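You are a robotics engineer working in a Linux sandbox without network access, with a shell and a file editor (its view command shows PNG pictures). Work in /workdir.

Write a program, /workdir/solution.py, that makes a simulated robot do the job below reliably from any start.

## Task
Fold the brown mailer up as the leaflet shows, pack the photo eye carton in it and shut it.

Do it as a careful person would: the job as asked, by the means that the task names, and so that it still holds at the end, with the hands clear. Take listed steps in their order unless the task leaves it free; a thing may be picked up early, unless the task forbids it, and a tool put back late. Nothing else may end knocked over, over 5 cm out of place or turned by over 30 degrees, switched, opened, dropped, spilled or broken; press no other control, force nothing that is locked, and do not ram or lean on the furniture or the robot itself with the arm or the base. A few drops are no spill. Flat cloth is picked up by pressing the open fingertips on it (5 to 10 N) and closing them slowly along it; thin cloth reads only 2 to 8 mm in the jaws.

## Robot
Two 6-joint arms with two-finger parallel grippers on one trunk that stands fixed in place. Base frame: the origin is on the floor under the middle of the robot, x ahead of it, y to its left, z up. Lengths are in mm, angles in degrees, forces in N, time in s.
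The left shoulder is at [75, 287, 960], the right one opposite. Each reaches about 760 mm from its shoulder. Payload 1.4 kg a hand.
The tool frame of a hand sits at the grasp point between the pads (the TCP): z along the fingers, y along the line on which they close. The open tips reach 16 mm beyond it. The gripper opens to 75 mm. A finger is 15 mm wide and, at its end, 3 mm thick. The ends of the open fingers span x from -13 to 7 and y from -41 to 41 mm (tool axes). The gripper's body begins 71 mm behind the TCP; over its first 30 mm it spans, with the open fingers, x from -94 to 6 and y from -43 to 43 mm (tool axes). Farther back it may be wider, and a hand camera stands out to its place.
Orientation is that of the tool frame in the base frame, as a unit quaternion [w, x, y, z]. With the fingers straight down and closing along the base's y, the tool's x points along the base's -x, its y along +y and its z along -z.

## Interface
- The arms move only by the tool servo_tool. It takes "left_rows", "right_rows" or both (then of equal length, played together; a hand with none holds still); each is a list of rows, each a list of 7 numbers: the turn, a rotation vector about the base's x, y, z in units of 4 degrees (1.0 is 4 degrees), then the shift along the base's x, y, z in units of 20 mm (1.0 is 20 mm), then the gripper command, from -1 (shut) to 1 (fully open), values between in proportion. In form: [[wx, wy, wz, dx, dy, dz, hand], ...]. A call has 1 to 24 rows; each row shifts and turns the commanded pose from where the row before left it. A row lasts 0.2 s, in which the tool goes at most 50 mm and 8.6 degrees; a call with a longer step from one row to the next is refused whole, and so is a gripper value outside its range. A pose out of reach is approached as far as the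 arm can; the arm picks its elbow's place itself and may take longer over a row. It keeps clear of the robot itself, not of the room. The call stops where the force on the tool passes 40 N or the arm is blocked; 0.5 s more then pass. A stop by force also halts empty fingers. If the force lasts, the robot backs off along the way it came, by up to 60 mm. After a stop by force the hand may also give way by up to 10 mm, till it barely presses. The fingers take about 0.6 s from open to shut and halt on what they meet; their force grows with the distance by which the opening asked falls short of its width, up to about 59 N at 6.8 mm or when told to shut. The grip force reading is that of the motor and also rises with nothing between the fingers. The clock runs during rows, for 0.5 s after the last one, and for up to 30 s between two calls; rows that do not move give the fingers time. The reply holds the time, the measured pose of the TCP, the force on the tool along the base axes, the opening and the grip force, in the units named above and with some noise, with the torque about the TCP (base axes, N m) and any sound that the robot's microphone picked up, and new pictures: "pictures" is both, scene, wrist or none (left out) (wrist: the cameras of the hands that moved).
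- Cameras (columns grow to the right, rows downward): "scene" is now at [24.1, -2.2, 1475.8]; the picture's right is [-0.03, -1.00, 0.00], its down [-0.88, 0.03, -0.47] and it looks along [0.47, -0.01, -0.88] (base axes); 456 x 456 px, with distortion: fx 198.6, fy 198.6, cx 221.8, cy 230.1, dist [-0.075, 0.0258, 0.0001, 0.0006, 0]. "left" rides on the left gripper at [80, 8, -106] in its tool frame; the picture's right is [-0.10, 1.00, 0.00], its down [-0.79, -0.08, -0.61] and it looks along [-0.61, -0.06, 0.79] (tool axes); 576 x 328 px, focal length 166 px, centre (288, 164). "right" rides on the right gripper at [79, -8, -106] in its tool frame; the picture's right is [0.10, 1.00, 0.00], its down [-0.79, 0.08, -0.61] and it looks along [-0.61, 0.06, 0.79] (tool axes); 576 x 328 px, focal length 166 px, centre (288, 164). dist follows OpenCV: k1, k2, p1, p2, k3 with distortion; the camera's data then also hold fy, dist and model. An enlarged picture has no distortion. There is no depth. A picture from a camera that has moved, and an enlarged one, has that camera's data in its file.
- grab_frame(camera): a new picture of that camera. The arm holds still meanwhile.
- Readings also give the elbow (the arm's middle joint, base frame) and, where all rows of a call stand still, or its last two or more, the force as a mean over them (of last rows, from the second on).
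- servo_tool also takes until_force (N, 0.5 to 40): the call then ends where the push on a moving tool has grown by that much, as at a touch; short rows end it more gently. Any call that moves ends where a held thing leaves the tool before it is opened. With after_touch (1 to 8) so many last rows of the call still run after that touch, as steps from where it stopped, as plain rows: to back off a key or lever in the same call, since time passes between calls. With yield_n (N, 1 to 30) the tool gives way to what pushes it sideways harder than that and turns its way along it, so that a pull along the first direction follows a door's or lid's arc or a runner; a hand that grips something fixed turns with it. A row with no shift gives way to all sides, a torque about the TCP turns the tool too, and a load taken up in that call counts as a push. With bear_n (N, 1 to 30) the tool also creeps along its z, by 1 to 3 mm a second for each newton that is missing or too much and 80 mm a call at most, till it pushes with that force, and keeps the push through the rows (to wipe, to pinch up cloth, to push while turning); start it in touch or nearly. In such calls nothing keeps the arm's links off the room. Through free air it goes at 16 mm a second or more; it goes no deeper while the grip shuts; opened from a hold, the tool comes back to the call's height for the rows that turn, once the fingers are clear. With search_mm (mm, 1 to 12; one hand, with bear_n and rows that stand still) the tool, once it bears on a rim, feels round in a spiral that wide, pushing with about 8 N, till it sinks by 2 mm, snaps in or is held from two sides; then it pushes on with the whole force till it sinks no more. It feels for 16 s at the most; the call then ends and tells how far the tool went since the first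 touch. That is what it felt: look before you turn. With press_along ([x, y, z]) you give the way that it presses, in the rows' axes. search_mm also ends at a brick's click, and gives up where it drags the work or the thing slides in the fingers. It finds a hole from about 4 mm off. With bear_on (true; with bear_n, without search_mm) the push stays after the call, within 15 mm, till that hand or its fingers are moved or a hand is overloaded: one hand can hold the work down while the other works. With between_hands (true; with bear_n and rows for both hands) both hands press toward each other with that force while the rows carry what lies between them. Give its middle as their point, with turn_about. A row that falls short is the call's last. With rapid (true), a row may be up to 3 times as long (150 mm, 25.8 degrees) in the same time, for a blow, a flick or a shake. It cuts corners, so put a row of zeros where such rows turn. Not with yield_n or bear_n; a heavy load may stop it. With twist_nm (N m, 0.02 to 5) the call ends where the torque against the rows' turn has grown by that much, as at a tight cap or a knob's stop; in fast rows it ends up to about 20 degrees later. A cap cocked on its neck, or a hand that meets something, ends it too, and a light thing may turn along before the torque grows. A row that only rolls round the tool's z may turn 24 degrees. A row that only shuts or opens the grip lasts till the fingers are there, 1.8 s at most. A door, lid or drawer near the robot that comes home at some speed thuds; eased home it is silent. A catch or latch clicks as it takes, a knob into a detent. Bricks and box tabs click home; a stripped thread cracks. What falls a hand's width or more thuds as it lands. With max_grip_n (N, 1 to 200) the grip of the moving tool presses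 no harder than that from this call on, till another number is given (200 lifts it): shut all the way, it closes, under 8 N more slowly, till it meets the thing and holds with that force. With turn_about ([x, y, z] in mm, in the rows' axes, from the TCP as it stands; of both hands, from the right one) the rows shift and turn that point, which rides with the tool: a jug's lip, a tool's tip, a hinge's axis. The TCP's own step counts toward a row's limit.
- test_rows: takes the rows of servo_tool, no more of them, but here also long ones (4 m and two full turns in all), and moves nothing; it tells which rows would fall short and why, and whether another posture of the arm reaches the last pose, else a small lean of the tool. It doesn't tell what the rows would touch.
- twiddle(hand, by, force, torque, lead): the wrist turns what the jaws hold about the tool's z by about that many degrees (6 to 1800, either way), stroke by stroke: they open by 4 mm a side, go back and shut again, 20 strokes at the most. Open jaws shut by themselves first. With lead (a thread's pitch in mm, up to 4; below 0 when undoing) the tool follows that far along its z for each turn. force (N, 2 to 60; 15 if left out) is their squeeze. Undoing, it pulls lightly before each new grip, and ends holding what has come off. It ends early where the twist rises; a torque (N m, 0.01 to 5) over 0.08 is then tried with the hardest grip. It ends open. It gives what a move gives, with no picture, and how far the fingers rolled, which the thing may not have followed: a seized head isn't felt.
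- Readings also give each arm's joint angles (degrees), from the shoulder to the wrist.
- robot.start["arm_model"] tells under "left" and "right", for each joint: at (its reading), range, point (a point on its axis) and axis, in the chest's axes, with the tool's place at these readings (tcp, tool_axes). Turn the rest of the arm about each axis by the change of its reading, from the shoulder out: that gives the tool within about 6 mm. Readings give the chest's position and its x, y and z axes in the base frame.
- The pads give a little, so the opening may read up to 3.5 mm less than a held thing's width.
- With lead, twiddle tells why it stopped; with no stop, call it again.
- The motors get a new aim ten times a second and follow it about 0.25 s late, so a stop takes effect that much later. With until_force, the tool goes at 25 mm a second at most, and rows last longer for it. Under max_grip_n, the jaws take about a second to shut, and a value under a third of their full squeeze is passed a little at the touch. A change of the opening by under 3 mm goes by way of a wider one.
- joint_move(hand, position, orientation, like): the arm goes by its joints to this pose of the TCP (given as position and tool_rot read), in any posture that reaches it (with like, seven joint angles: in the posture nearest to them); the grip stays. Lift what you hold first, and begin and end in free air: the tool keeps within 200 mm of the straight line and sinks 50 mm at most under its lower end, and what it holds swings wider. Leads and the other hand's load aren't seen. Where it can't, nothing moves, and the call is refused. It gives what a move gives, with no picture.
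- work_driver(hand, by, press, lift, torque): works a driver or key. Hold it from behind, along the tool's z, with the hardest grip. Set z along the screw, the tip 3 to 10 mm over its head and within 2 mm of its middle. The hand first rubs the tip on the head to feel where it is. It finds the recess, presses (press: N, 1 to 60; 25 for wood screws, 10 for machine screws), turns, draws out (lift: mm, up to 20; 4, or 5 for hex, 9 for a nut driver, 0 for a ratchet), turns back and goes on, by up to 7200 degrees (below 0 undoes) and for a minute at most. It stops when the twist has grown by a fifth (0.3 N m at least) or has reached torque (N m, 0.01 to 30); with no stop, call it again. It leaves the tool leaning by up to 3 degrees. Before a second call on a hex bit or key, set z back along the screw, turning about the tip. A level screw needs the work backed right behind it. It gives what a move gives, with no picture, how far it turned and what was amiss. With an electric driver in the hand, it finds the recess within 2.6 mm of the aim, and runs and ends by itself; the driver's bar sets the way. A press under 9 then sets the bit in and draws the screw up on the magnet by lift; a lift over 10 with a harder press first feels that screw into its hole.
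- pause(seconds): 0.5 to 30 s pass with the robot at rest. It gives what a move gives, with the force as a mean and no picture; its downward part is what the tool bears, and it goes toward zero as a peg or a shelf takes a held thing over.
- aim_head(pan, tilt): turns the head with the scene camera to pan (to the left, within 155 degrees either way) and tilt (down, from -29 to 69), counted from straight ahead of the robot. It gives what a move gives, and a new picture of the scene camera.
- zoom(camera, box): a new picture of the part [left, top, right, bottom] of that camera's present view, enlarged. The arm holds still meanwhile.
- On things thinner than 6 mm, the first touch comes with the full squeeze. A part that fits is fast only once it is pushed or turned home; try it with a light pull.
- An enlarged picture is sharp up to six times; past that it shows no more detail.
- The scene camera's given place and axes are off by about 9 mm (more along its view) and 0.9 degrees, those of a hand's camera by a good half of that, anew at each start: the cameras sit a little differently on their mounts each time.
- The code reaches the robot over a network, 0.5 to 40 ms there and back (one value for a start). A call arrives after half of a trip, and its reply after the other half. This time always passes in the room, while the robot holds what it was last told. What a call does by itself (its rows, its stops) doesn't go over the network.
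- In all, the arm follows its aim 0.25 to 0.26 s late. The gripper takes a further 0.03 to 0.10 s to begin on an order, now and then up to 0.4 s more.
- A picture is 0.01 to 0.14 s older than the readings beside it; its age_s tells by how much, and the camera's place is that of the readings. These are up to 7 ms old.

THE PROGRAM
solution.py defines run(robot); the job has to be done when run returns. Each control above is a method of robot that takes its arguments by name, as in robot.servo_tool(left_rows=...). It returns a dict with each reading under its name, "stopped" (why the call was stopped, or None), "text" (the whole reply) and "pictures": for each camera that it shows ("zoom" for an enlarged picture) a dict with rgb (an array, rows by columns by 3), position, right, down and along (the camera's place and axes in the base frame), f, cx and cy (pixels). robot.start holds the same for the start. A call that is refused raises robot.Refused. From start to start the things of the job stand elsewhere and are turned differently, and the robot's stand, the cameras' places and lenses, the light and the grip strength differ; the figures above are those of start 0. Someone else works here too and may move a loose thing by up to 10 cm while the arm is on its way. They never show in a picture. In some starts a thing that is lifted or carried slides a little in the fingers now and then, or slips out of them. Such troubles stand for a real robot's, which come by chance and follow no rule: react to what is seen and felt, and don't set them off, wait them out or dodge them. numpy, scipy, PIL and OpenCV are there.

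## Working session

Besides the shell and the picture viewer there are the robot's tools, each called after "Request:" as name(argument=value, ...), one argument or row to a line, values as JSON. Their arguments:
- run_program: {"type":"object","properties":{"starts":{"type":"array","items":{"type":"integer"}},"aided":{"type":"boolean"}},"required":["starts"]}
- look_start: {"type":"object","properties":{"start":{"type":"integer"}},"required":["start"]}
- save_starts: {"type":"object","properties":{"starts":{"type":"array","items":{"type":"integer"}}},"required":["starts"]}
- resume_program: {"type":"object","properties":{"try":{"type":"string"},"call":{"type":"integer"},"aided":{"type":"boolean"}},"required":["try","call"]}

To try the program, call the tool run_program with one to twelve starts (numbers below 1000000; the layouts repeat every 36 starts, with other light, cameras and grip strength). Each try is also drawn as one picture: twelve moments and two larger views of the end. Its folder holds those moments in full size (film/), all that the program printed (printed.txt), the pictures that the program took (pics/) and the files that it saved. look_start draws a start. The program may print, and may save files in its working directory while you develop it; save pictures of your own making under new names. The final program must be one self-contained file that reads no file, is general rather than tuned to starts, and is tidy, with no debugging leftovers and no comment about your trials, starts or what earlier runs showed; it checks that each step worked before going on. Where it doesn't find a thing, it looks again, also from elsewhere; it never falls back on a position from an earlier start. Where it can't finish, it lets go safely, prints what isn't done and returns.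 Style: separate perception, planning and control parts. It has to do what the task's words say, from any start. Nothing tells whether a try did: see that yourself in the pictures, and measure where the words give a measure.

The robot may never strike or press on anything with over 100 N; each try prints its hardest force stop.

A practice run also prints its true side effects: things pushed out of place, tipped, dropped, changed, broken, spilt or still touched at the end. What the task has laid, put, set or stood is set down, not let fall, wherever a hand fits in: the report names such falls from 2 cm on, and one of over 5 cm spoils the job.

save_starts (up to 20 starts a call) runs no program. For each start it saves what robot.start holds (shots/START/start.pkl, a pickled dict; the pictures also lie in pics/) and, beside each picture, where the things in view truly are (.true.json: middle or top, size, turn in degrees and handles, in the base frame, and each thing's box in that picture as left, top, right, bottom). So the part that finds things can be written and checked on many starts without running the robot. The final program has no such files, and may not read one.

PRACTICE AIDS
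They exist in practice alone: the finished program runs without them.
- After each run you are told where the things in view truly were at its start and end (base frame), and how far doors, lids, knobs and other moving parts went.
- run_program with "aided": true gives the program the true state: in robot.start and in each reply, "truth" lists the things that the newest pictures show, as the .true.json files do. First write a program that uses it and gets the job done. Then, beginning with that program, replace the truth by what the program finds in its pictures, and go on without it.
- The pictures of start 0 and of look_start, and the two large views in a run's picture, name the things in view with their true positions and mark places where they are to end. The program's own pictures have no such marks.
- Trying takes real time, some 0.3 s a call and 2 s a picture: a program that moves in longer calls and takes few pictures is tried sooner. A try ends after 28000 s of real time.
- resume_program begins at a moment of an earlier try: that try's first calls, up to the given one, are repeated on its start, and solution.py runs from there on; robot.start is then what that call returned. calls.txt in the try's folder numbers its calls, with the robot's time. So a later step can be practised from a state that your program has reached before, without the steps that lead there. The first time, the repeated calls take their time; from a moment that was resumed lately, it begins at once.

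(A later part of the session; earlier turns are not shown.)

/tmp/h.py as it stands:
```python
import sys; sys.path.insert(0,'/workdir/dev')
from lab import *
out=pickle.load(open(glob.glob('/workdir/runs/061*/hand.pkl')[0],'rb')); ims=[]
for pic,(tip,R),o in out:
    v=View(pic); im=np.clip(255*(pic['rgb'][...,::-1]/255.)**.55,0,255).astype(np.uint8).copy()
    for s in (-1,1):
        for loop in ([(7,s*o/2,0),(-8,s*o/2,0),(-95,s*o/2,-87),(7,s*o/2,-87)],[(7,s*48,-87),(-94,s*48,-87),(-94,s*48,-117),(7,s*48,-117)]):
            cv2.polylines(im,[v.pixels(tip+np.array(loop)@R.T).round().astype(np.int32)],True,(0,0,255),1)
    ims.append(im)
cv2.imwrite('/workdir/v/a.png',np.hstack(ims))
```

```bash
cd /workdir && cat src/g_ctl.py && cat dev/h.py && cat sum.sh
```

```text
# ----------------------------------------------------------------------------------- control

class Hands:
    """Moves the fingertips along true paths in spite of soft, sticky joints."""

    def __init__(self, robot):
        self.robot, self.reply, self.clicks = robot, robot.start, 0
        self.arms, self.command, self.goal, self.bias = {}, {}, {}, {}
        for hand in HANDS:
            points = robot.start['arm_model'][hand]['point']
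            self.arms[hand] = Arm(hand, vec(*points[0][:2], points[1][2]) + robot.start['chest position'])
            self.restart(hand, self.opening(hand))

    def restart(self, hand, opening):
        """Take the present pose as the command, as the robot does at the start and after a stop."""
        self.command[hand] = *self.read_pose(hand), opening
        self.goal[hand] = Goal(*self.pose(hand), opening, NO_FORCE)
        self.bias[hand] = np.zeros(6)

    def read_pose(self, hand):
        w, x, y, z = self.reply[hand + '_tool_rot']
        rot = Rotation.from_quat([x, y, z, w]).as_matrix()
        return self.reply[hand + '_position'] + rot @ TIP, rot

    def joints(self, hand):
        """The joint readings, refined by the finer reading of the tip's place."""
        arm, q = self.arms[hand], np.delete(self.reply[hand + '_joint angles'], 2)
        levers = np.radians(arm.levers(q))
        return q + levers @ np.linalg.solve(levers.T @ levers + 4 * np.eye(3), self.read_pose(hand)[0] - arm.forward(q)[0])

    def lead(self, hand):
        return self.arms[hand].inverse(*self.command[hand][:2])[0] - self.joints(hand)

    def pose(self, hand):
        return self.arms[hand].true_pose(self.joints(hand), self.lead(hand))

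    def tip(self, hand):
        return self.pose(hand)[0]

    def opening(self, hand):
        return self.reply[hand + '_opening']

    def send(self, steps):
        """Play lists of (joint command, opening), one list for each hand and all of one length."""
        aims = [{hand: (*self.arms[hand].forward(np.clip(q, Arm.LOW + 0.5, Arm.HIGH - 0.5)), opening)
                 for hand, (q, opening) in zip(steps, step)} for step in zip(*steps.values())]
        while aims:
            aims = self.subdivide(aims)
            batch, aims = aims[:24], aims[24:]
            last, rows = dict(self.command), {hand + '_rows': [] for hand in batch[0]}
            for aim in batch:
                for hand in batch[0]:
                    rows[hand + '_rows'].append(self.row(last[hand], aim.get(hand, last[hand])))
                last.update(aim)
            self.reply = self.robot.servo_tool(**rows, pictures='none')
            self.command = last
            self.clicks += self.reply['text'].count('click')
            slip = re.search(r'row (\d+).*left the tool', self.reply['stopped'] or '')
            if slip:
                # The stop has dropped both commands, so take them up again where they were.
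                done = int(slip.group(1)) - 1
                aims = [{**last, **batch[done]}] + batch[done + 1:] + aims
                self.command = {hand: (*self.read_pose(hand), aims[0][hand][2]) for hand in HANDS}
            elif self.reply['stopped'] or 'would meet' in self.reply['text']:
                for hand in HANDS:
                    self.restart(hand, self.command[hand][2])
                raise Failure('the arm was stopped: ' + (self.reply['stopped'] or 'it came too near to the robot'))

    def subdivide(self, aims):
        """The same way in steps that are short enough for a row."""
        last, way = dict(self.command), []
        for aim in aims:
            count = max(self.pieces(last[hand], end, 44.01, 8.01) for hand, end in aim.items())
            for s in np.arange(1, count + 1) / count:
                way.append({hand: (last[hand][0] + (tip - last[hand][0]) * s, blend(last[hand][1], rot, s),
                                   last[hand][2] + (opening - last[hand][2]) * s)
                            for hand, (tip, rot, opening) in aim.items()})
            last.update(aim)
        return way

    @staticmethod
    def pieces(start, end, length, angle):
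        return int(np.ceil(max(np.linalg.norm(end[0] - start[0]) / length,
                               np.linalg.norm(to_rotvec(end[1] @ start[1].T)) / angle, 1)))

    @staticmethod
    def row(start, end):
        shift = end[0] - end[1] @ TIP - start[0] + start[1] @ TIP
        return [*map(float, to_rotvec(end[1] @ start[1].T) / 4), *map(float, shift / 20),
                float(np.clip(end[2] / 37.5 - 1, -1, 1))]

    def follow(self, paths, speed=20, spin=6, bias=0.0):
        """Run through lists of goals; the command leads each joint by its friction and its load."""
        steps = {hand: [] for hand in paths}
        last = {hand: self.arms[hand].readings(*self.pose(hand))[0] for hand in paths}
        for index in range(max(map(len, paths.values()))):
            ends = {hand: path[min(index, len(path) - 1)] for hand, path in paths.items()}
            count = max(max(self.pieces(self.goal[hand], end, speed, spin),
                            int(np.linalg.norm((end.force - self.goal[hand].force)[:3]) / 4))
                        for hand, end in ends.items())
            for hand, end in ends.items():
                arm = self.arms[hand]
                end = end._replace(force=arm.bearable(arm.readings(end.tip, end.rot)[0], end.force))
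                for share in np.arange(1, count + 1) / count:
                    goal = partway(self.goal[hand], end, share)
                    q, _ = arm.readings(goal.tip, goal.rot)
                    lead = (arm.friction(q, goal.force) + Arm.PLAY) * np.tanh((q - last[hand]) / 0.12)
                    steps[hand].append((q + lead + arm.give(q, goal.force) + bias, goal.opening))
                    last[hand] = q
                self.goal[hand], self.bias[hand] = end, bias + np.zeros(6)
        self.send(steps)

    def track(self, hand, goals, step, reach=28):
        """Go through goals in short steps, leading the command by what the card has held back so far."""
        arm = self.arms[hand]
        for end in goals:
            start = self.goal[hand]
            count = max(self.pieces(start, end, step, step), int(abs(end.opening - start.opening) / 6))
            for share in np.arange(1, count + 1) / count:
                goal = partway(start, end, share)
                self.follow({hand: [goal]}, bias=self.bias[hand])
                q = arm.readings(goal.tip, goal.rot)[0]
                bias = self.bias[hand] + 0.7 * (q - arm.readings(*self.pose(hand))[0])
                self.bias[hand] = bias * min(1, reach / np.linalg.norm(np.radians(bias) @ arm.levers(q)),
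                                             0.25 * reach / np.abs(bias).max())
                if np.linalg.norm(self.tip(hand) - goal.tip) > reach:
                    raise Failure('the card does not give way')

    def anchor(self, hand):
        """Take the tip's present place as its goal; gives the pose that it truly has."""
        tip, rot = self.pose(hand)
        self.goal[hand], self.bias[hand] = self.goal[hand]._replace(tip=tip), np.zeros(6)
        return self.goal[hand]._replace(rot=rot)

    def settle(self, hand, tolerance, tries=4):
        """In free air, work off the error that the joints' friction has left."""
        arm, goal = self.arms[hand], self.goal[hand]
        for _ in range(tries):
            tip, rot = self.pose(hand)
            if np.linalg.norm(goal.tip - tip) < tolerance:
                break
            q = self.joints(hand)
            missing = arm.readings(goal.tip, goal.rot)[0] - arm.readings(tip, rot)[0]
            lead, way, friction = self.lead(hand), np.sign(missing), arm.friction(q)
            start = np.where(lead * way > 0.6 * friction, np.minimum(lead * way, 1.5 * friction), 0.85 * friction)
            self.send({hand: [(q + np.where(np.abs(missing) > 0.08, missing + way * start, 0.5 * lead), goal.opening)]})

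    def play(self, strokes):
        """Carry out strokes that are given in the base frame."""
        for item in strokes:
            hand, goals = next(iter(item.paths.items()))
            if item.track:
                self.track(hand, goals, item.track)
            else:
                self.follow(item.paths, item.speed, item.spin)
            if item.settle:
                self.settle(hand, item.settle)

    def hover(self, paths, *heights):
        self.follow({hand: [raised(goals[0], height)._replace(force=NO_FORCE) for height in heights]
                     for hand, goals in paths.items()}, speed=35, spin=8)

    def drag(self, paths):
        """Press down at the start of each path, slide along it, make up for the lag and lift off."""
        self.follow({hand: [goals[0]._replace(force=share * goals[0].force * np.r_[EZ, 0, 0, 0]) for share in (0, 1)]
                     for hand, goals in paths.items()}, speed=8)
        self.follow(paths, speed=8, spin=3)
        for _ in range(2):
            self.follow({hand: [moved(self.goal[hand], *(goals[-1].tip - self.tip(hand)) * LEVEL)]
                         for hand, goals in paths.items()}, speed=5)
        rests = {hand: self.anchor(hand)._replace(force=NO_FORCE) for hand in paths}
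        self.follow({hand: [rest, raised(rest, 15), raised(rest, 80)] for hand, rest in rests.items()})

    def park(self, *hands):
        paths = {hand: [PARK[hand]] for hand in hands if np.linalg.norm(self.goal[hand].tip - PARK[hand].tip) > 1}
        if paths:
            self.follow(paths, speed=35, spin=8)

    def back_off(self, hand, shift=None):
        """Let go of whatever the hand holds or presses, and draw it back: along its fingers, or by a shift."""
        now = Goal(*self.pose(hand), self.command[hand][2], NO_FORCE)
        if np.linalg.norm(now.tip - PARK[hand].tip) > 30:
            loose = now._replace(opening=min(self.opening(hand) + 14, 75) if self.opening(hand) > 1 else 0)
            away = drawn_back(loose, np.clip((TABLE + 100 - now.tip[2]) / max(-now.rot[2, 2], 0.5), 35, 110))
            self.follow({hand: [now, loose, loose, moved(loose, *shift) if shift else away]}, speed=12)


class Eyes:
    """Takes the pictures, and corrects the poses that their cameras report."""

    def __init__(self, robot, hands):
        self.robot, self.hands = robot, hands
        self.whole, self.correction = View(robot.start['pictures']['scene']), np.zeros(6)

    def aim(self, pan, tilt):
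        self.whole = View(self.robot.aim_head(pan=pan, tilt=tilt)['pictures']['scene'])

    def learn(self, change):
        self.correction = self.correction + (change.reshape(2, 3) @ self.whole.rot).ravel()

    def scene(self, points, margin):
        """An enlarged picture of the scene camera that holds these points."""
        pixels, size = self.whole.pixels(points), vec(*self.whole.light.shape[::-1])
        margin *= self.whole.focal[0] / self.whole.depth(points.mean(0))
        half = min(np.ptp(pixels, axis=0).max() / 2 + margin, size.min() / 2)
        middle = np.clip((pixels.min(0) + pixels.max(0)) / 2, half, size - half)
        box = [int(v) for v in (*(middle - half), *(middle + half))]
        view = View(self.robot.zoom(camera='scene', box=box)['pictures']['zoom'])
        view.nudge((self.correction.reshape(2, 3) @ self.whole.rot.T).ravel())
        for hand, arm in self.hands.arms.items():
            centres, radii = arm.spheres(self.hands.joints(hand) + arm.errors[:6])
            view.hide(centres[:14] + arm.errors[12:15], radii[:14])
        return view

    def wrist(self, hand):
        """A picture of the hand's camera, and the camera's nominal pose on the tool."""
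        view, hands = View(self.robot.grab_frame(camera=hand)['pictures'][hand]), self.hands
        tip, rot = hands.read_pose(hand)
        mount = (view.position - tip) @ rot, rot.T @ view.rot
        view.position, view.rot = hands.arms[hand].camera_pose(hands.joints(hand), hands.lead(hand), mount)
        return view, mount
"""dev harness: logs estimates against the truth, saves looks and states"""
import sys,pickle,glob,os,time,builtins,traceback
sys.path.insert(0,'/workdir/dev')
import sol
from sol import *
np.set_printoptions(precision=1,suppress=True,linewidth=220)
_f=[]
def print(*a,**k):
    if not _f: _f.append(open('log.txt','w') if os.getcwd()!='/workdir' else sys.stdout)
    builtins.print(*a,**k,file=_f[0],flush=True)
sol.print=print
TN={'left outer wall':'left outer','left wall top':'left top','left inner wall':'left inner','right outer wall':'right outer','right wall top':'right top','right inner wall':'right inner','front wall':'front','back wall':'back','lid':'lid','tuck flap':'flap','left lid wing':'left wing','right lid wing':'right wing','left front ear':'left front ear','right front ear':'right front ear','left back ear':'left back ear','right back ear':'right back ear'}
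AB=dict(zip(TN.values(),'Lo Lt Li Ro Rt Ri F B lid flap Lw Rw LF RF LB RB'.split()))
def truth(r): return {t['name']:t for t in r.get('truth',[])}
def tangles(r):
    T=truth(r); return {a:T['brown mailer '+k]['now'] for k,a in TN.items() if 'brown mailer '+k in T}
def tplace(r):
    T=truth(r); m=T.get('brown mailer')
    if m is None: return None
    A=[(0,0)];B=[m['centre'][:2]]
    for k,v in(('left outer wall',(-93,0)),('right outer wall',(93,0)),('front wall',(0,-56.5)),('back wall',(0,56.5))):
        t=T.get('brown mailer '+k)
        if t: A.append(v);B.append(t['pivot'][:2])
    A=np.array(A,float);B=np.array(B,float); a=A-A.mean(0);b=B-B.mean(0)
    y=np.radians(m['yaw']); s=(a[:,0]*b[:,1]-a[:,1]*b[:,0]).sum()+4000*np.sin(y); c=(a*b).sum()+4000*np.cos(y)
    yaw=np.degrees(np.arctan2(s,c)); return Place(*(B.mean(0)-turn(EZ,yaw)[:2,:2]@A.mean(0)),yaw)
def extra(r): return [l for l in r['text'].split('\n') if not l.startswith(('left_','right_','chest','head','time','left joints','right joints','stops so far'))]
class S: zoom=None; job=None; gauge=None; n=0; last=None; view=None; share=[]; t0=time.time(); verbose=(); peek=(); step=''; stop=None; keep=True; angles={}
class Rob:
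    def __init__(s,robot): s._r=robot; s.start=robot.start; s.Refused=robot.Refused
    def __getattr__(s,k):
        f=getattr(s._r,k)
        def g(**a):
            r=f(**a); S.n+=1; S.last=r; S.angles.update(tangles(r))
            if k=='servo_tool':
                e=extra(r)
                for h in HANDS:
                    push=np.linalg.norm(r[h+'_ft_force']); key=S.step+':'+h[0]
                    if push>32: S.force[key]=max(S.force.get(key,0),round(push))
                if (r['stopped'] or e) and 'left the tool' not in (r['stopped'] or ''): print(f'   #{S.n} !',*[x[:110] for x in e or [r['stopped']]])
            return r
        return g
def gauged(P):
    if P is None or S.gauge is None: return P
    a,b=S.gauge; return Place(*b.world(a.local(P.origin))[:2],P.yaw-a.yaw+b.yaw)
_blank=Job.find_blank
def find_blank(s):
    r=_blank(s)
    if r and tplace(S.last): S.gauge=(tplace(S.last),s.mailer.place)
    return r
Job.find_blank=find_blank
_fit=sol.measure_mailer
def fit(view,*a):
    r=_fit(view,*a); S.share.append(r[1])
    if len(S.share)==1: S.view=view; S.zoom0=S.zoom
    return r
sol.measure_mailer=fit
_scene=Eyes.scene
def scene(s,*a,**k):
    v=_scene(s,*a,**k); S.zoom=S.last; return v
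Eyes.scene=scene
_look=Job.look
def look(s,expected=None,doubtful=(),search=False,**k):
    S.share=[]; start=s.mailer
    try: _look(s,expected,doubtful,search,**k)
    finally:
        P=gauged(tplace(S.last)); A=tangles(S.last); m=s.mailer; t=''
        if P: t=f'err{P.local(m.place.origin)[:2]}{wrap(m.place.yaw-P.yaw):.1f} mv{start.place.local(P.origin)[:2].round()}{wrap(P.yaw-start.place.yaw):.0f} '
        names=[n for n in NAMES[1:] if n in doubtful or n in (expected or ()) and not n.endswith(('top','inner')) or (n in A and abs(A[n]-m.angle(n))>(14 if 'ear' in n or n.endswith(('top','inner')) else 6))]
        t+=' '.join(f"{AB[n]}{m.angle(n):.0f}/{A[n]:.0f}" if n in A else f"{AB[n]}{m.angle(n):.0f}/?" for n in names)
        print(f'#{S.n} look',sys._getframe(1).f_code.co_name,' '.join(f'{x:.2f}' for x in S.share),t)
        if S.keep and S.view is not None:
            v=S.view; pic=S.zoom0['pictures']['zoom']
            pickle.dump(dict(n=S.n,pic={**pic,'rgb':cv2.imencode('.png',pic['rgb'])[1]},position=v.position,rot=v.rot,hidden=np.packbits(v.hidden),start=(start.place.values(),start.angles),expected=expected,doubtful=doubtful,search=search,true=(P and P.values(),A),est=(m.place.values(),m.angles),step=S.step,who=sys._getframe(1).f_code.co_name),open('looks.pkl','ab'))
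Job.look=look
def peek(tag=''):
    j=S.job; r=S.last
    try: j.eyes.scene(j.mailer.bent({'back':60}).points(),10)
    except Exception as e: print('peek failed',e)
    A=tangles(S.last); P=gauged(tplace(S.last)); M=j.mailer.place; T=truth(S.last)
    w=[T['brown mailer '+k]['centre'] for k in ('tuck flap','lid','right lid wing','left lid wing') if 'brown mailer '+k in T]
    if 'back' not in A and w and P: c=tplace(S.last).local(w[0]); A['back']=bearing((c[1]-56.5,c[2]-1.5))
    return ' '.join(f'{AB[k]}={v:.0f}' for k,v in A.items() if abs(v)>1.5 and (not S.only or AB[k] in S.only))+(f' dM{M.local(P.origin)[:2]}{wrap(P.yaw-M.yaw):.0f}' if P else '')
S.only=(); S.fine=False
_play=Hands.play
def play(s,strokes):
    if S.fine and S.step in S.peek: strokes=[it._replace(paths={h:[g]}) for it in strokes for h,gs in it.paths.items() for g in gs]
    for it in strokes:
        _play(s,[it])
        if S.step in S.verbose or S.step in S.peek:
            h=next(iter(it.paths)); M=S.job.mailer.place; p,R=s.pose(h); g=s.goal[h]; f=vec(SIGN[h],1,1); n=S.n
            print(f' #{n}',h[0],M.local(p)*f,'e',(p-g.tip)@M.rot*f,f'{np.linalg.norm(to_rotvec(R@g.rot.T)):.0f}d o{s.opening(h):.1f} g{s.reply[h+"_grasp_force"]:.0f} f{np.linalg.norm(s.reply[h+"_ft_force"]):.0f}',peek() if S.step in S.peek and not it.settle else '')
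Hands.play=play
_track=Hands.track
def track(s,hand,goals,step,*a):
    _track(s,hand,goals,step,*a); S.terr.append(np.linalg.norm(s.tip(hand)-s.goal[hand].tip))
S.terr=[]; S.force={}
Hands.track=track
def save(j):
    r=j.hands.robot; j.hands.robot=j.eyes.robot=None
    try: pickle.dump((j,S.gauge,S.angles),open(f'state{S.n}.pkl','wb'))
    finally: j.hands.robot=j.eyes.robot=r
_attempt=Job.attempt
class Halt(Exception): pass
def attempt(s,text,step,*a,**k):
    S.step=step+''.join('_'+x[0] for x in a)
    if S.step==S.stop: raise Halt
    save(s); print(f'== #{S.n} {S.step} t{time.time()-S.t0:.0f}')
    if S.tries: k['tries']=S.tries
    return _attempt(s,text,step,*a,**k)
S.tries=None
Job.attempt=attempt
_places=Planner.places
def places(s,start,cartons):
    r=_places(s,start,cartons); print('places',f'd{s.edge.offset:.0f}',len(cartons),*[f'{n[:2]}({p.origin[0]:.0f},{p.origin[1]:.0f},{p.yaw:.0f})' for n,p in r[0].items()],f'{r[1]:.1f}'); return r
Planner.places=places
_carton=sol.find_carton
def carton(view,mask,floor=0.0,last=None):
    c,miss=_carton(view,mask,floor,last); T=truth(S.last).get('photo eye carton')
    if mask is not view.green:
        t=''
        if c and T:
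            P=gauged(Place(*T['centre'][:2],T['yaw'])); t=f"err{P.local(c.place.origin)[:2]}{wrap(c.place.yaw-P.yaw,180):.0f} z{T['centre'][2]-730:.0f} tilt{T['tilt']}"
        print(f'#{S.n} carton',sys._getframe(1).f_code.co_name,c and c.place.values().round(),c and c.size[2],f'{miss:.1f}',t)
    return c,miss
sol.find_carton=carton
_transfer=Planner.transfer
def transfer(s,c,m):
    r=_transfer(s,c,m); print('transfer',f'{r[2]:.1f} back',-r[1].rot[:,2]@m.place.rot,'x',r[1].rot[:,0]@m.place.rot); return r
Planner.transfer=transfer
def go(robot,run=None,n=0,**k):
    for a,b in k.items(): setattr(S,a,b)
    rob=Rob(robot); S.n=n; S.last=robot.start
    if run:
        j,S.gauge,S.angles=pickle.load(open(glob.glob(f'/workdir/runs/{run}/state{n}.pkl')[0],'rb')); j.hands.robot=j.eyes.robot=rob
        if j.planner: j.planner.stages=Planner(j.planner.arms,None,None,None).stages
    else: j=Job(rob)
    S.job=j
    if 'prep' in k: k['prep'](j)
    try:
        j.work(); print('DONE',' '.join(f'{AB[k]}={v:.0f}' for k,v in S.angles.items()))
    except Halt: save(j); print(f'== #{S.n} halted')
    except Failure as f: save(j); print('GAVE UP',f,' '.join(f'{AB[k]}={v:.0f}' for k,v in S.angles.items()))
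    except Exception: print(traceback.format_exc()[-900:])
    print('track',np.array(S.terr).round().max(initial=0),*[f'{k}{v}' for k,v in S.force.items()])
    print(f'calls {S.n} real {time.time()-S.t0:.0f}s cpu {time.process_time():.0f}s sim {j.hands.reply["time"]:.0f}s')
def pick(robot,*cands,**common):
    def gap(c):
        j=pickle.load(open(glob.glob(f'/workdir/runs/{c[0]}/state{c[1]}.pkl')[0],'rb'))[0]
        return abs(j.hands.reply['time']-robot.start['time'])+sum(np.abs(np.array(j.hands.reply[h+'_position'])-robot.start[h+'_position']).sum() for h in HANDS)
    c=min(cands,key=gap); go(robot,c[0],c[1],**{**common,**c[2]})
def load_job(robot,run,n,**k):
    for a,b in k.items(): setattr(S,a,b)
    rob=Rob(robot); S.n=n; S.last=robot.start
    j,S.gauge,S.angles=pickle.load(open(f'/workdir/runs/{run}/state{n}.pkl','rb')); j.hands.robot=j.eyes.robot=rob
    j.planner.stages=Planner(j.planner.arms,None,None,None).stages; S.job=j; S.step='x'; return j
#!/bin/bash
# sum.sh RUN [context]: troubles of a batch
for d in $(ls -dv /workdir/runs/$1_start*); do echo "--- $(basename $d)"; grep -B${2:-1} -E "Trouble|GAVE UP|Traceback|Error| ! [^h]" $d/log.txt | grep -v "^--" | cut -c1-${W:-150}; grep -E "^DONE" $d/log.txt | cut -c1-4 | tr '\n' ' '; tail -2 $d/log.txt | tr '\n' ' '| cut -c1-170; echo; done
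```

```bash
cd /workdir && cat src/b_card.py && sed -n 1,200p src/d_see.py
```

```text
# ---------------------------------------------------------------------------- model: the card
# The mailer's frame lies under the middle of its floor: x to its right, y toward its lid.

HALF = 1.5
Panel = namedtuple('Panel', 'parent hinge outward outline')


def mirrored(outline):
    return [(-x, y) for x, y in outline[::-1]]


def flipped(outline):
    return [(x, -y) for x, y in outline[::-1]]


def cut_pattern():
    """The panels of the flat blank, each with the crease that joins it to its parent."""
    def whole(half):
        return half + mirrored(half)

    def band(half):
        return half + flipped(half)

    panels = {
        'floor': Panel(None, (0, 0), (0, 1), whole([(93, -56.5), (93, 56.5)])),
        'front': Panel('floor', (0, -56.5), (0, -1), whole(
            [(0.01, -98.3), (5.5, -99.8), (9.5, -103.8), (11, -109.3), (90, -109.3), (90, -56.5)])),
        'back': Panel('floor', (0, 56.5), (0, 1), whole([(90, 56.5), (90, 109.4)])),
        'lid': Panel('back', (0, 109.4), (0, 1), whole([(82.4, 109.4), (82.4, 218.7)])),
        'flap': Panel('lid', (0, 218.7), (0, 1), whole(
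            [(77.2, 218.7), (77.2, 243), (74.5, 254), (66.5, 262.2), (56, 265)]))}
    ear = [(90, 59.5), (138.3, 59.5), (142.3, 63.5), (142.3, 91.3), (117, 105.3), (90, 107.3)]
    wing = [(82.4, 112.3), (89, 113.3), (96, 117.3), (104, 124), (112, 133.5), (119, 144.5),
            (125.8, 158), (125.8, 196.3), (82.4, 211.8)]
    outer = band([(93, -56.5), (99, -57.8), (146, -57.8)])
    top = band([(146, -53.6), (153, -53.4)])
    inner = band([(153, -53.4), (204, -50.6), (204, -39.5), (206.7, -38), (206.7, -21), (204, -19.5)])
    for side in HANDS:
        for name, parent, x, outline in (
                ('front ear', 'front', 90, flipped(ear)), ('back ear', 'back', 90, ear),
                ('wing', 'lid', 82.4, wing), ('outer', 'floor', 93, outer),
                ('top', side + ' outer', 146, top), ('inner', side + ' top', 153, inner)):
            panels[f'{side} {name}'] = Panel(parent, (x * SIGN[side], 0), (SIGN[side], 0),
                                             outline if side == 'right' else mirrored(outline))
    return panels


PANELS = cut_pattern()
NAMES = list(PANELS)
SLOTS = [[(s * x, t * y) for x, y in ((84.5, 17.8), (89, 17.8), (89, 41.3), (84.5, 41.3))]
         for s in (1, -1) for t in (1, -1)]


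def panel_poses(angles):
    """For each panel (rot, shift), which take its flat mid-plane points to the mailer's frame."""
    poses = {'floor': (np.eye(3), vec(0, 0, HALF))}
    for name in NAMES[1:]:
        panel = PANELS[name]
        rot, shift = poses[panel.parent]
        fold = turn((panel.outward[1], -panel.outward[0], 0), angles.get(name, 0.0))
        hinge = vec(*panel.hinge, 0)
        poses[name] = rot @ fold, shift + rot @ (hinge - fold @ hinge)
    return poses


def hangs_on(name, other):
    """Whether a panel moves with the crease of the other."""
    return name is not None and (name == other or hangs_on(PANELS[name].parent, other))


def crease_length(name):
    panel = PANELS[name]
    ends = [p for p in np.array(panel.outline) if abs((p - panel.hinge) @ panel.outward) < 0.1]
    return np.ptp(np.array(ends) @ vec(panel.outward[1], panel.outward[0]))


def rest_angle(peak):
    """The angle to which a crease springs back once it has been folded this far."""
    return 0.6 * max(peak - 18, 0)


def crease_moment(name, angle, peak=0):
    """The moment in N mm that holds a crease at this angle."""
    return 0.009 * crease_length(name) * (angle - rest_angle(max(peak, angle)))


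def rim_samples(step=4.0):
    """Rows of (panel, x, y, outward x, outward y, joined panel or -1) along all outlines."""
    outlines = [np.array(PANELS[name].outline, np.float32) for name in NAMES]
    loops = [(i, loop, 1) for i, loop in enumerate(outlines)]
    loops += [(0, np.array(slot, np.float32), -1) for slot in SLOTS]
    rows = []
    for index, loop, sense in loops:
        sense *= np.sign(cv2.contourArea(loop, True))
        for a, b in zip(loop, np.roll(loop, -1, 0)):
            length = np.linalg.norm(b - a)
            if length < 5:
                continue
            along = (b - a) / length
            outward = sense * vec(along[1], -along[0])
            count = max(1, int((length - 2) / step))
            for share in (np.arange(count) + 0.5) / count:
                point = a + along * (1 + share * (length - 2))
                probe = tuple(map(float, point + 0.5 * outward))
                joined = [i for i, other in enumerate(outlines)
                          if i != index and cv2.pointPolygonTest(other, probe, False) > 0]
                rows.append((index, *point, *outward, joined[0] if joined else -1))
    return np.array(rows)


RIM = rim_samples()


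def card_grid(step=9.0):
    """Rows of (panel, x, y) that cover the blank."""
    rows = [RIM[::2, :3]]
    for index, name in enumerate(NAMES):
        outline = np.array(PANELS[name].outline, np.float32)
        (x0, y0), (x1, y1) = outline.min(0), outline.max(0)
        rows.append([(index, x, y) for x in np.arange(x0 + 3.5, x1, step) for y in np.arange(y0 + 3.5, y1, step)
                     if cv2.pointPolygonTest(outline, (float(x), float(y)), False) > 0])
    return np.vstack(rows)


GRID = card_grid()


def card_points(angles, rows=GRID, lift=0.0):
    """Where these rows of (panel, x, y) lie in the mailer's frame."""
    poses = panel_poses(angles)
    rots, shifts = (np.array([poses[name][k] for name in NAMES]) for k in (0, 1))
    index = rows[:, 0].astype(int)
    return np.einsum('kij,kj->ki', rots[index], np.c_[rows[:, 1:3], np.zeros(len(rows)) + lift]) + shifts[index]


class Mailer(namedtuple('Mailer', 'place angles')):
    """Where the mailer lies and how far each of its creases is folded."""

    def points(self, rows=GRID, lift=0.0):
        return self.place.world(card_points(self.angles, rows, lift))

    def bent(self, angles):
        return Mailer(self.place, {**self.angles, **angles})

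    def angle(self, name):
        return self.angles.get(name, 0.0)

    def gap(self, points):
        return cdist(points, self.points(GRID[::2])).min(1)


class Carton(namedtuple('Carton', 'place size floor', defaults=(0.0,))):
    """A block that stands at this height over the table."""
    SIZES = (95, 48, 26), (95, 26, 48)

    def shell(self, counts=(9, 6, 3)):
        shares = product(*(np.linspace(-0.5, 0.5, count) for count in counts))
        return self.place.world((np.array(list(shares)) + 0.5 * EZ) * self.size + self.floor * EZ)

    def corners(self):
        return self.shell((2, 2, 2))

    def gap(self, points):
        outside = np.abs(self.place.local(points) - EZ * (self.floor + self.size[2] / 2)) - vec(*self.size) / 2
        return np.linalg.norm(np.maximum(outside, 0), axis=-1) + np.minimum(outside.max(-1), 0)


# -------------------------------------------------------------------------------- perception

class View:
    """A picture together with the best known pose of its camera."""

    def __init__(self, picture):
        self.rgb = picture['rgb']
        self.position = np.array(picture['position'], float)
        self.rot = axes(picture['along'], np.array(picture['right'], float))
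        self.focal = vec(picture['f'], picture.get('fy') or picture['f'])
        self.centre = vec(picture['cx'], picture['cy']) - 0.5
        self.dist = picture.get('dist')
        self.colours()

    def colours(self):
        """Balance the colours on the grey of the table, then mark card, cartons and gripper."""
        smooth = cv2.GaussianBlur(self.rgb.astype(np.float32), (0, 0), 0.7)
        light = smooth.mean(2)
        warmth = (smooth[..., 0] + 8) / (smooth[..., 2] + 8)
        bright = (light > 0.6 * np.percentile(light, 97)) & (smooth[..., 1] < 1.35 * smooth[..., 0])
        coolest = np.percentile(warmth[bright], 8)
        grey = np.median(smooth[bright & (warmth < 1.12 * coolest) & (warmth > 0.95 * coolest)], 0)
        tint = smooth / grey
        red, green, blue = tint.transpose(2, 0, 1)
        self.light, self.chroma = tint.mean(2), red - blue
        self.strength = self.chroma / (red + 0.05)
        hue = (green - blue) / np.maximum(self.chroma, 1e-3)
        self.yellow = shrunk((self.strength > 0.42) & (hue > 0.68) & (hue < 1.15), 2)
        pale = shrunk((self.strength > 0.1) & (hue > 0.62) & (self.light > 0.85), 2)
        self.glaring_yellow = ndimage.binary_propagation(self.yellow, mask=self.yellow | pale)
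        self.green = shrunk((green - red > 0.18 * green) & (green > blue) & (self.light > 0.2), 2)
        self.brown = ((self.strength > 0.15) & (self.strength < 0.72) & (hue > 0.25) & (hue < 0.95)
                      & (self.light > 0.12) & ~grown(self.yellow, 5))
        dark = (self.light < 0.56) & (self.strength < 0.15)
        self.hidden = shrunk(dark, 5) & grown(shrunk(dark & (self.light < 0.34), 4) | shrunk(dark, 25), 25)

    def hide(self, centres, radii):
        """Mark what lies behind these balls as hidden."""
        mask = self.hidden.astype(np.uint8)
        for pixel, depth, radius in zip(self.pixels(centres), self.depth(centres), radii):
            cv2.circle(mask, tuple(map(int, pixel)), int(self.focal[0] * radius / max(depth, 50)), 1, -1)
        self.hidden = (mask > 0) & ~shrunk(self.brown, 5)

    def nudge(self, change):
        self.position = self.position + change[:3]
        self.rot = from_rotvec(change[3:]) @ self.rot

    def depth(self, points):
        return (points - self.position) @ self.rot[:, 2]

    def pixels(self, points, change=None):
        position, rot = self.position, self.rot
        if change is not None:
            position, rot = position + change[:3], from_rotvec(change[3:]) @ rot
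        seen = (np.asarray(points, float) - position) @ rot
        flat = seen[..., :2] / np.maximum(seen[..., 2:], 1.0)
        if self.dist is not None:
            r2 = np.minimum((flat**2).sum(-1, keepdims=True), 4.0)
            flat = flat * (1 + self.dist[0] * r2 + self.dist[1] * r2**2)
        return self.centre + self.focal * flat

    def cast(self, points, height=TABLE):
        """Where the lines of sight through these points reach this height."""
        rays = points - self.position
        return self.position + rays * (height - self.position[2]) / rays[..., 2:]

    def ground(self, pixels, height=TABLE):
        flat = (pixels - self.centre) / self.focal
        return self.cast(self.position + np.c_[flat, np.ones(len(flat))] @ self.rot.T, height)

    def inside(self, pixels, border=3):
        return ((pixels >= border) & (pixels < vec(*self.light.shape[::-1]) - 1 - border)).all(-1)


def shrunk(mask, size):
    """The mask without its specks and hairs."""
    return cv2.morphologyEx(mask.astype(np.uint8), cv2.MORPH_OPEN, np.ones((size, size), np.uint8)) > 0


def grown(mask, size):
    return cv2.dilate(mask.astype(np.uint8), cv2.getStructuringElement(cv2.MORPH_ELLIPSE, (size, size))) > 0


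def sample(image, pixels):
    grid = np.asarray(pixels, np.float32).reshape(len(pixels), -1, 2)
    values = cv2.remap(image.astype(np.float32), grid, None, cv2.INTER_LINEAR, borderMode=cv2.BORDER_REPLICATE)
    return values.reshape(pixels.shape[:-1])


def painted(shape, polygons):
    mask = np.zeros(shape, np.uint8)
    for polygon in polygons:
        cv2.fillPoly(mask, [np.round(16 * np.clip(polygon, -9e3, 9e3)).astype(np.int32)], 1, shift=4)
    return mask > 0


def peak(response, steps, reach):
    """Offset and height of the best response in each row, favouring the near ones."""
    best = np.argmax(response * (1 - 0.5 * (steps / reach) ** 2), 1).clip(1, len(steps) - 2)
    before, at, after = (response[np.arange(len(best)), best + k] for k in (-1, 0, 1))
    fine = np.clip(0.5 * (before - after) / np.minimum(before - 2 * at + after, -1e-6), -1, 1)
    return steps[best] + (steps[1] - steps[0]) * fine, at


def robust_step(misfit, values, centre, spread, scale, share):
    """One reweighted Gauss-Newton step; gives the new values and their information matrix."""
    residual = misfit(values)
    slope = np.array([(misfit(values + 0.01 * e) - residual) / 0.01 for e in np.eye(len(values))]).T
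    weight = share / (1 + (residual / scale) ** 2) ** 2 / scale**2
    information = slope.T @ (weight[:, None] * slope) + np.diag(spread**-2.0)
    pull = slope.T @ (weight * residual) + (values - centre) / spread**2
    return values - np.linalg.solve(information, pull), information


def lines_across(pixels, normals, reach):
    steps = np.arange(-reach - 1, reach + 1.01, 0.5)
    return steps[2:-2], pixels[:, None] + steps[:, None] * normals[:, None]


def card_ends(view, pixels, normals, reach):
    """How far along each normal the card ends, and whether it is seen to end at all."""
    steps, line = lines_across(pixels, normals, reach)
    chroma = sample(view.chroma, line)
    drop, line = chroma[:, :-4] - chroma[:, 4:], line[:, 2:-2]
    drop[sample(view.hidden | view.brown, line + 3 * normals[:, None]) > 0.1] = 0
    drop[sample(view.brown, line - 2 * normals[:, None]) < 0.5] = 0
    offset, height = peak(drop, steps, reach)
    return offset, view.inside(pixels) & (height > 0.04) & (sample(view.hidden, pixels) < 0.5)


def shade_ends(view, pixels, normals, reach):
    """The same for the rim of a panel that is seen against more card."""
    steps, line = lines_across(pixels, normals, reach)
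    shade = sample(np.log(view.light + 0.05), line)
    drop = shade[:, :-4] - shade[:, 4:]
    drop = np.maximum(drop, -0.5 * drop)
    drop[sample(grown(~grown(view.brown, 5) | view.yellow, 9), line[:, 2:-2]) > 0.1] = 0
    offset, height = peak(np.minimum(drop, 0.3 + 0.05 * drop), steps, reach)
    return offset, height > 0.1


def locate_camera(view, place, spread):
    """Correct a view's pose by the outline of the flat blank; gives the change and its covariance."""
    rim = RIM[RIM[:, 5] < 0]
    points = place.world(np.c_[rim[:, 1:3], np.full(len(rim), 2 * HALF)])
    outward = np.c_[rim[:, 3:5], np.zeros(len(rim))] @ place.rot.T
    change = np.zeros(6)
    for reach in (30, 24, 16, 10, 6, 4, 2.5, 2, 2)[0 if spread[3] > 2 else 4:]:
        pixels = view.pixels(points, change)
        along = unit(view.pixels(points + 0.5 * np.cross(EZ, outward), change) - pixels)
        normals = view.pixels(points + 0.5 * outward, change) - pixels
        normals = unit(normals - along * (normals * along).sum(1, keepdims=True))
        offset, found = card_ends(view, pixels, normals, reach)
        found &= view.depth(points) > 30
        if found.sum() < 40:
            return None

        def misfit(values):
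            return ((view.pixels(points, values) - pixels) * normals).sum(1)[found] - offset[found]

        for _ in range(3):
            change, information = robust_step(misfit, change, 0, spread, reach / 4, 0.25 if reach < 5 else 0.05)
    if (np.abs(misfit(change)) < 0.7).sum() < 110:
        return None
    view.nudge(change)
    return change, np.linalg.inv(information)


def card_faces(mailer):
    """The outlines of both faces of all panels, in the base frame."""
    poses = panel_poses(mailer.angles)
    return [mailer.place.world(np.c_[panel.outline, np.full(len(panel.outline), lift)] @ poses[name][0].T
                               + poses[name][1]) for name, panel in PANELS.items() for lift in (-HALF, HALF)]


def search_mailer(view, mailer, reach, turns, cell=4.0):
    """The place within reach at which the mailer's shadow from the camera fits the brown best."""
    half, wide = 72, 72 + int(reach / cell)
    steps = np.arange(-wide, wide + 1) * cell
    chart = np.stack([*np.meshgrid(steps, steps), np.zeros((len(steps),) * 2)], -1) + mailer.place.origin
    pixels = view.pixels(chart)
    brown = sample(view.brown, pixels) * view.inside(pixels)
    plain = sample(~(view.brown | view.hidden | grown(view.yellow, 15)), pixels) * view.inside(pixels)
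    best = -np.inf, mailer.place
    for yaw in mailer.place.yaw + turns:
        trial = mailer._replace(place=Place(*mailer.place.origin[:2], yaw))
        shadow = painted((2 * half + 1,) * 2, [(view.cast(face) - trial.place.origin)[:, :2] / cell + half
                                               for face in card_faces(trial)])
        score = cv2.matchTemplate((brown - plain).astype(np.float32), shadow.astype(np.float32), cv2.TM_CCORR)
        _, top, _, (column, row) = cv2.minMaxLoc(score)
        if top > best[0]:
            best = top, Place(*chart[row + half, column + half, :2], yaw)
    return mailer._replace(place=best[1])


def card_edges(view, mailer, rim=RIM):
    """The rim of each panel as the camera sees it: rows of RIM, their lifts, pixels and normals."""
    middle = view.pixels(mailer.points(rim))
```

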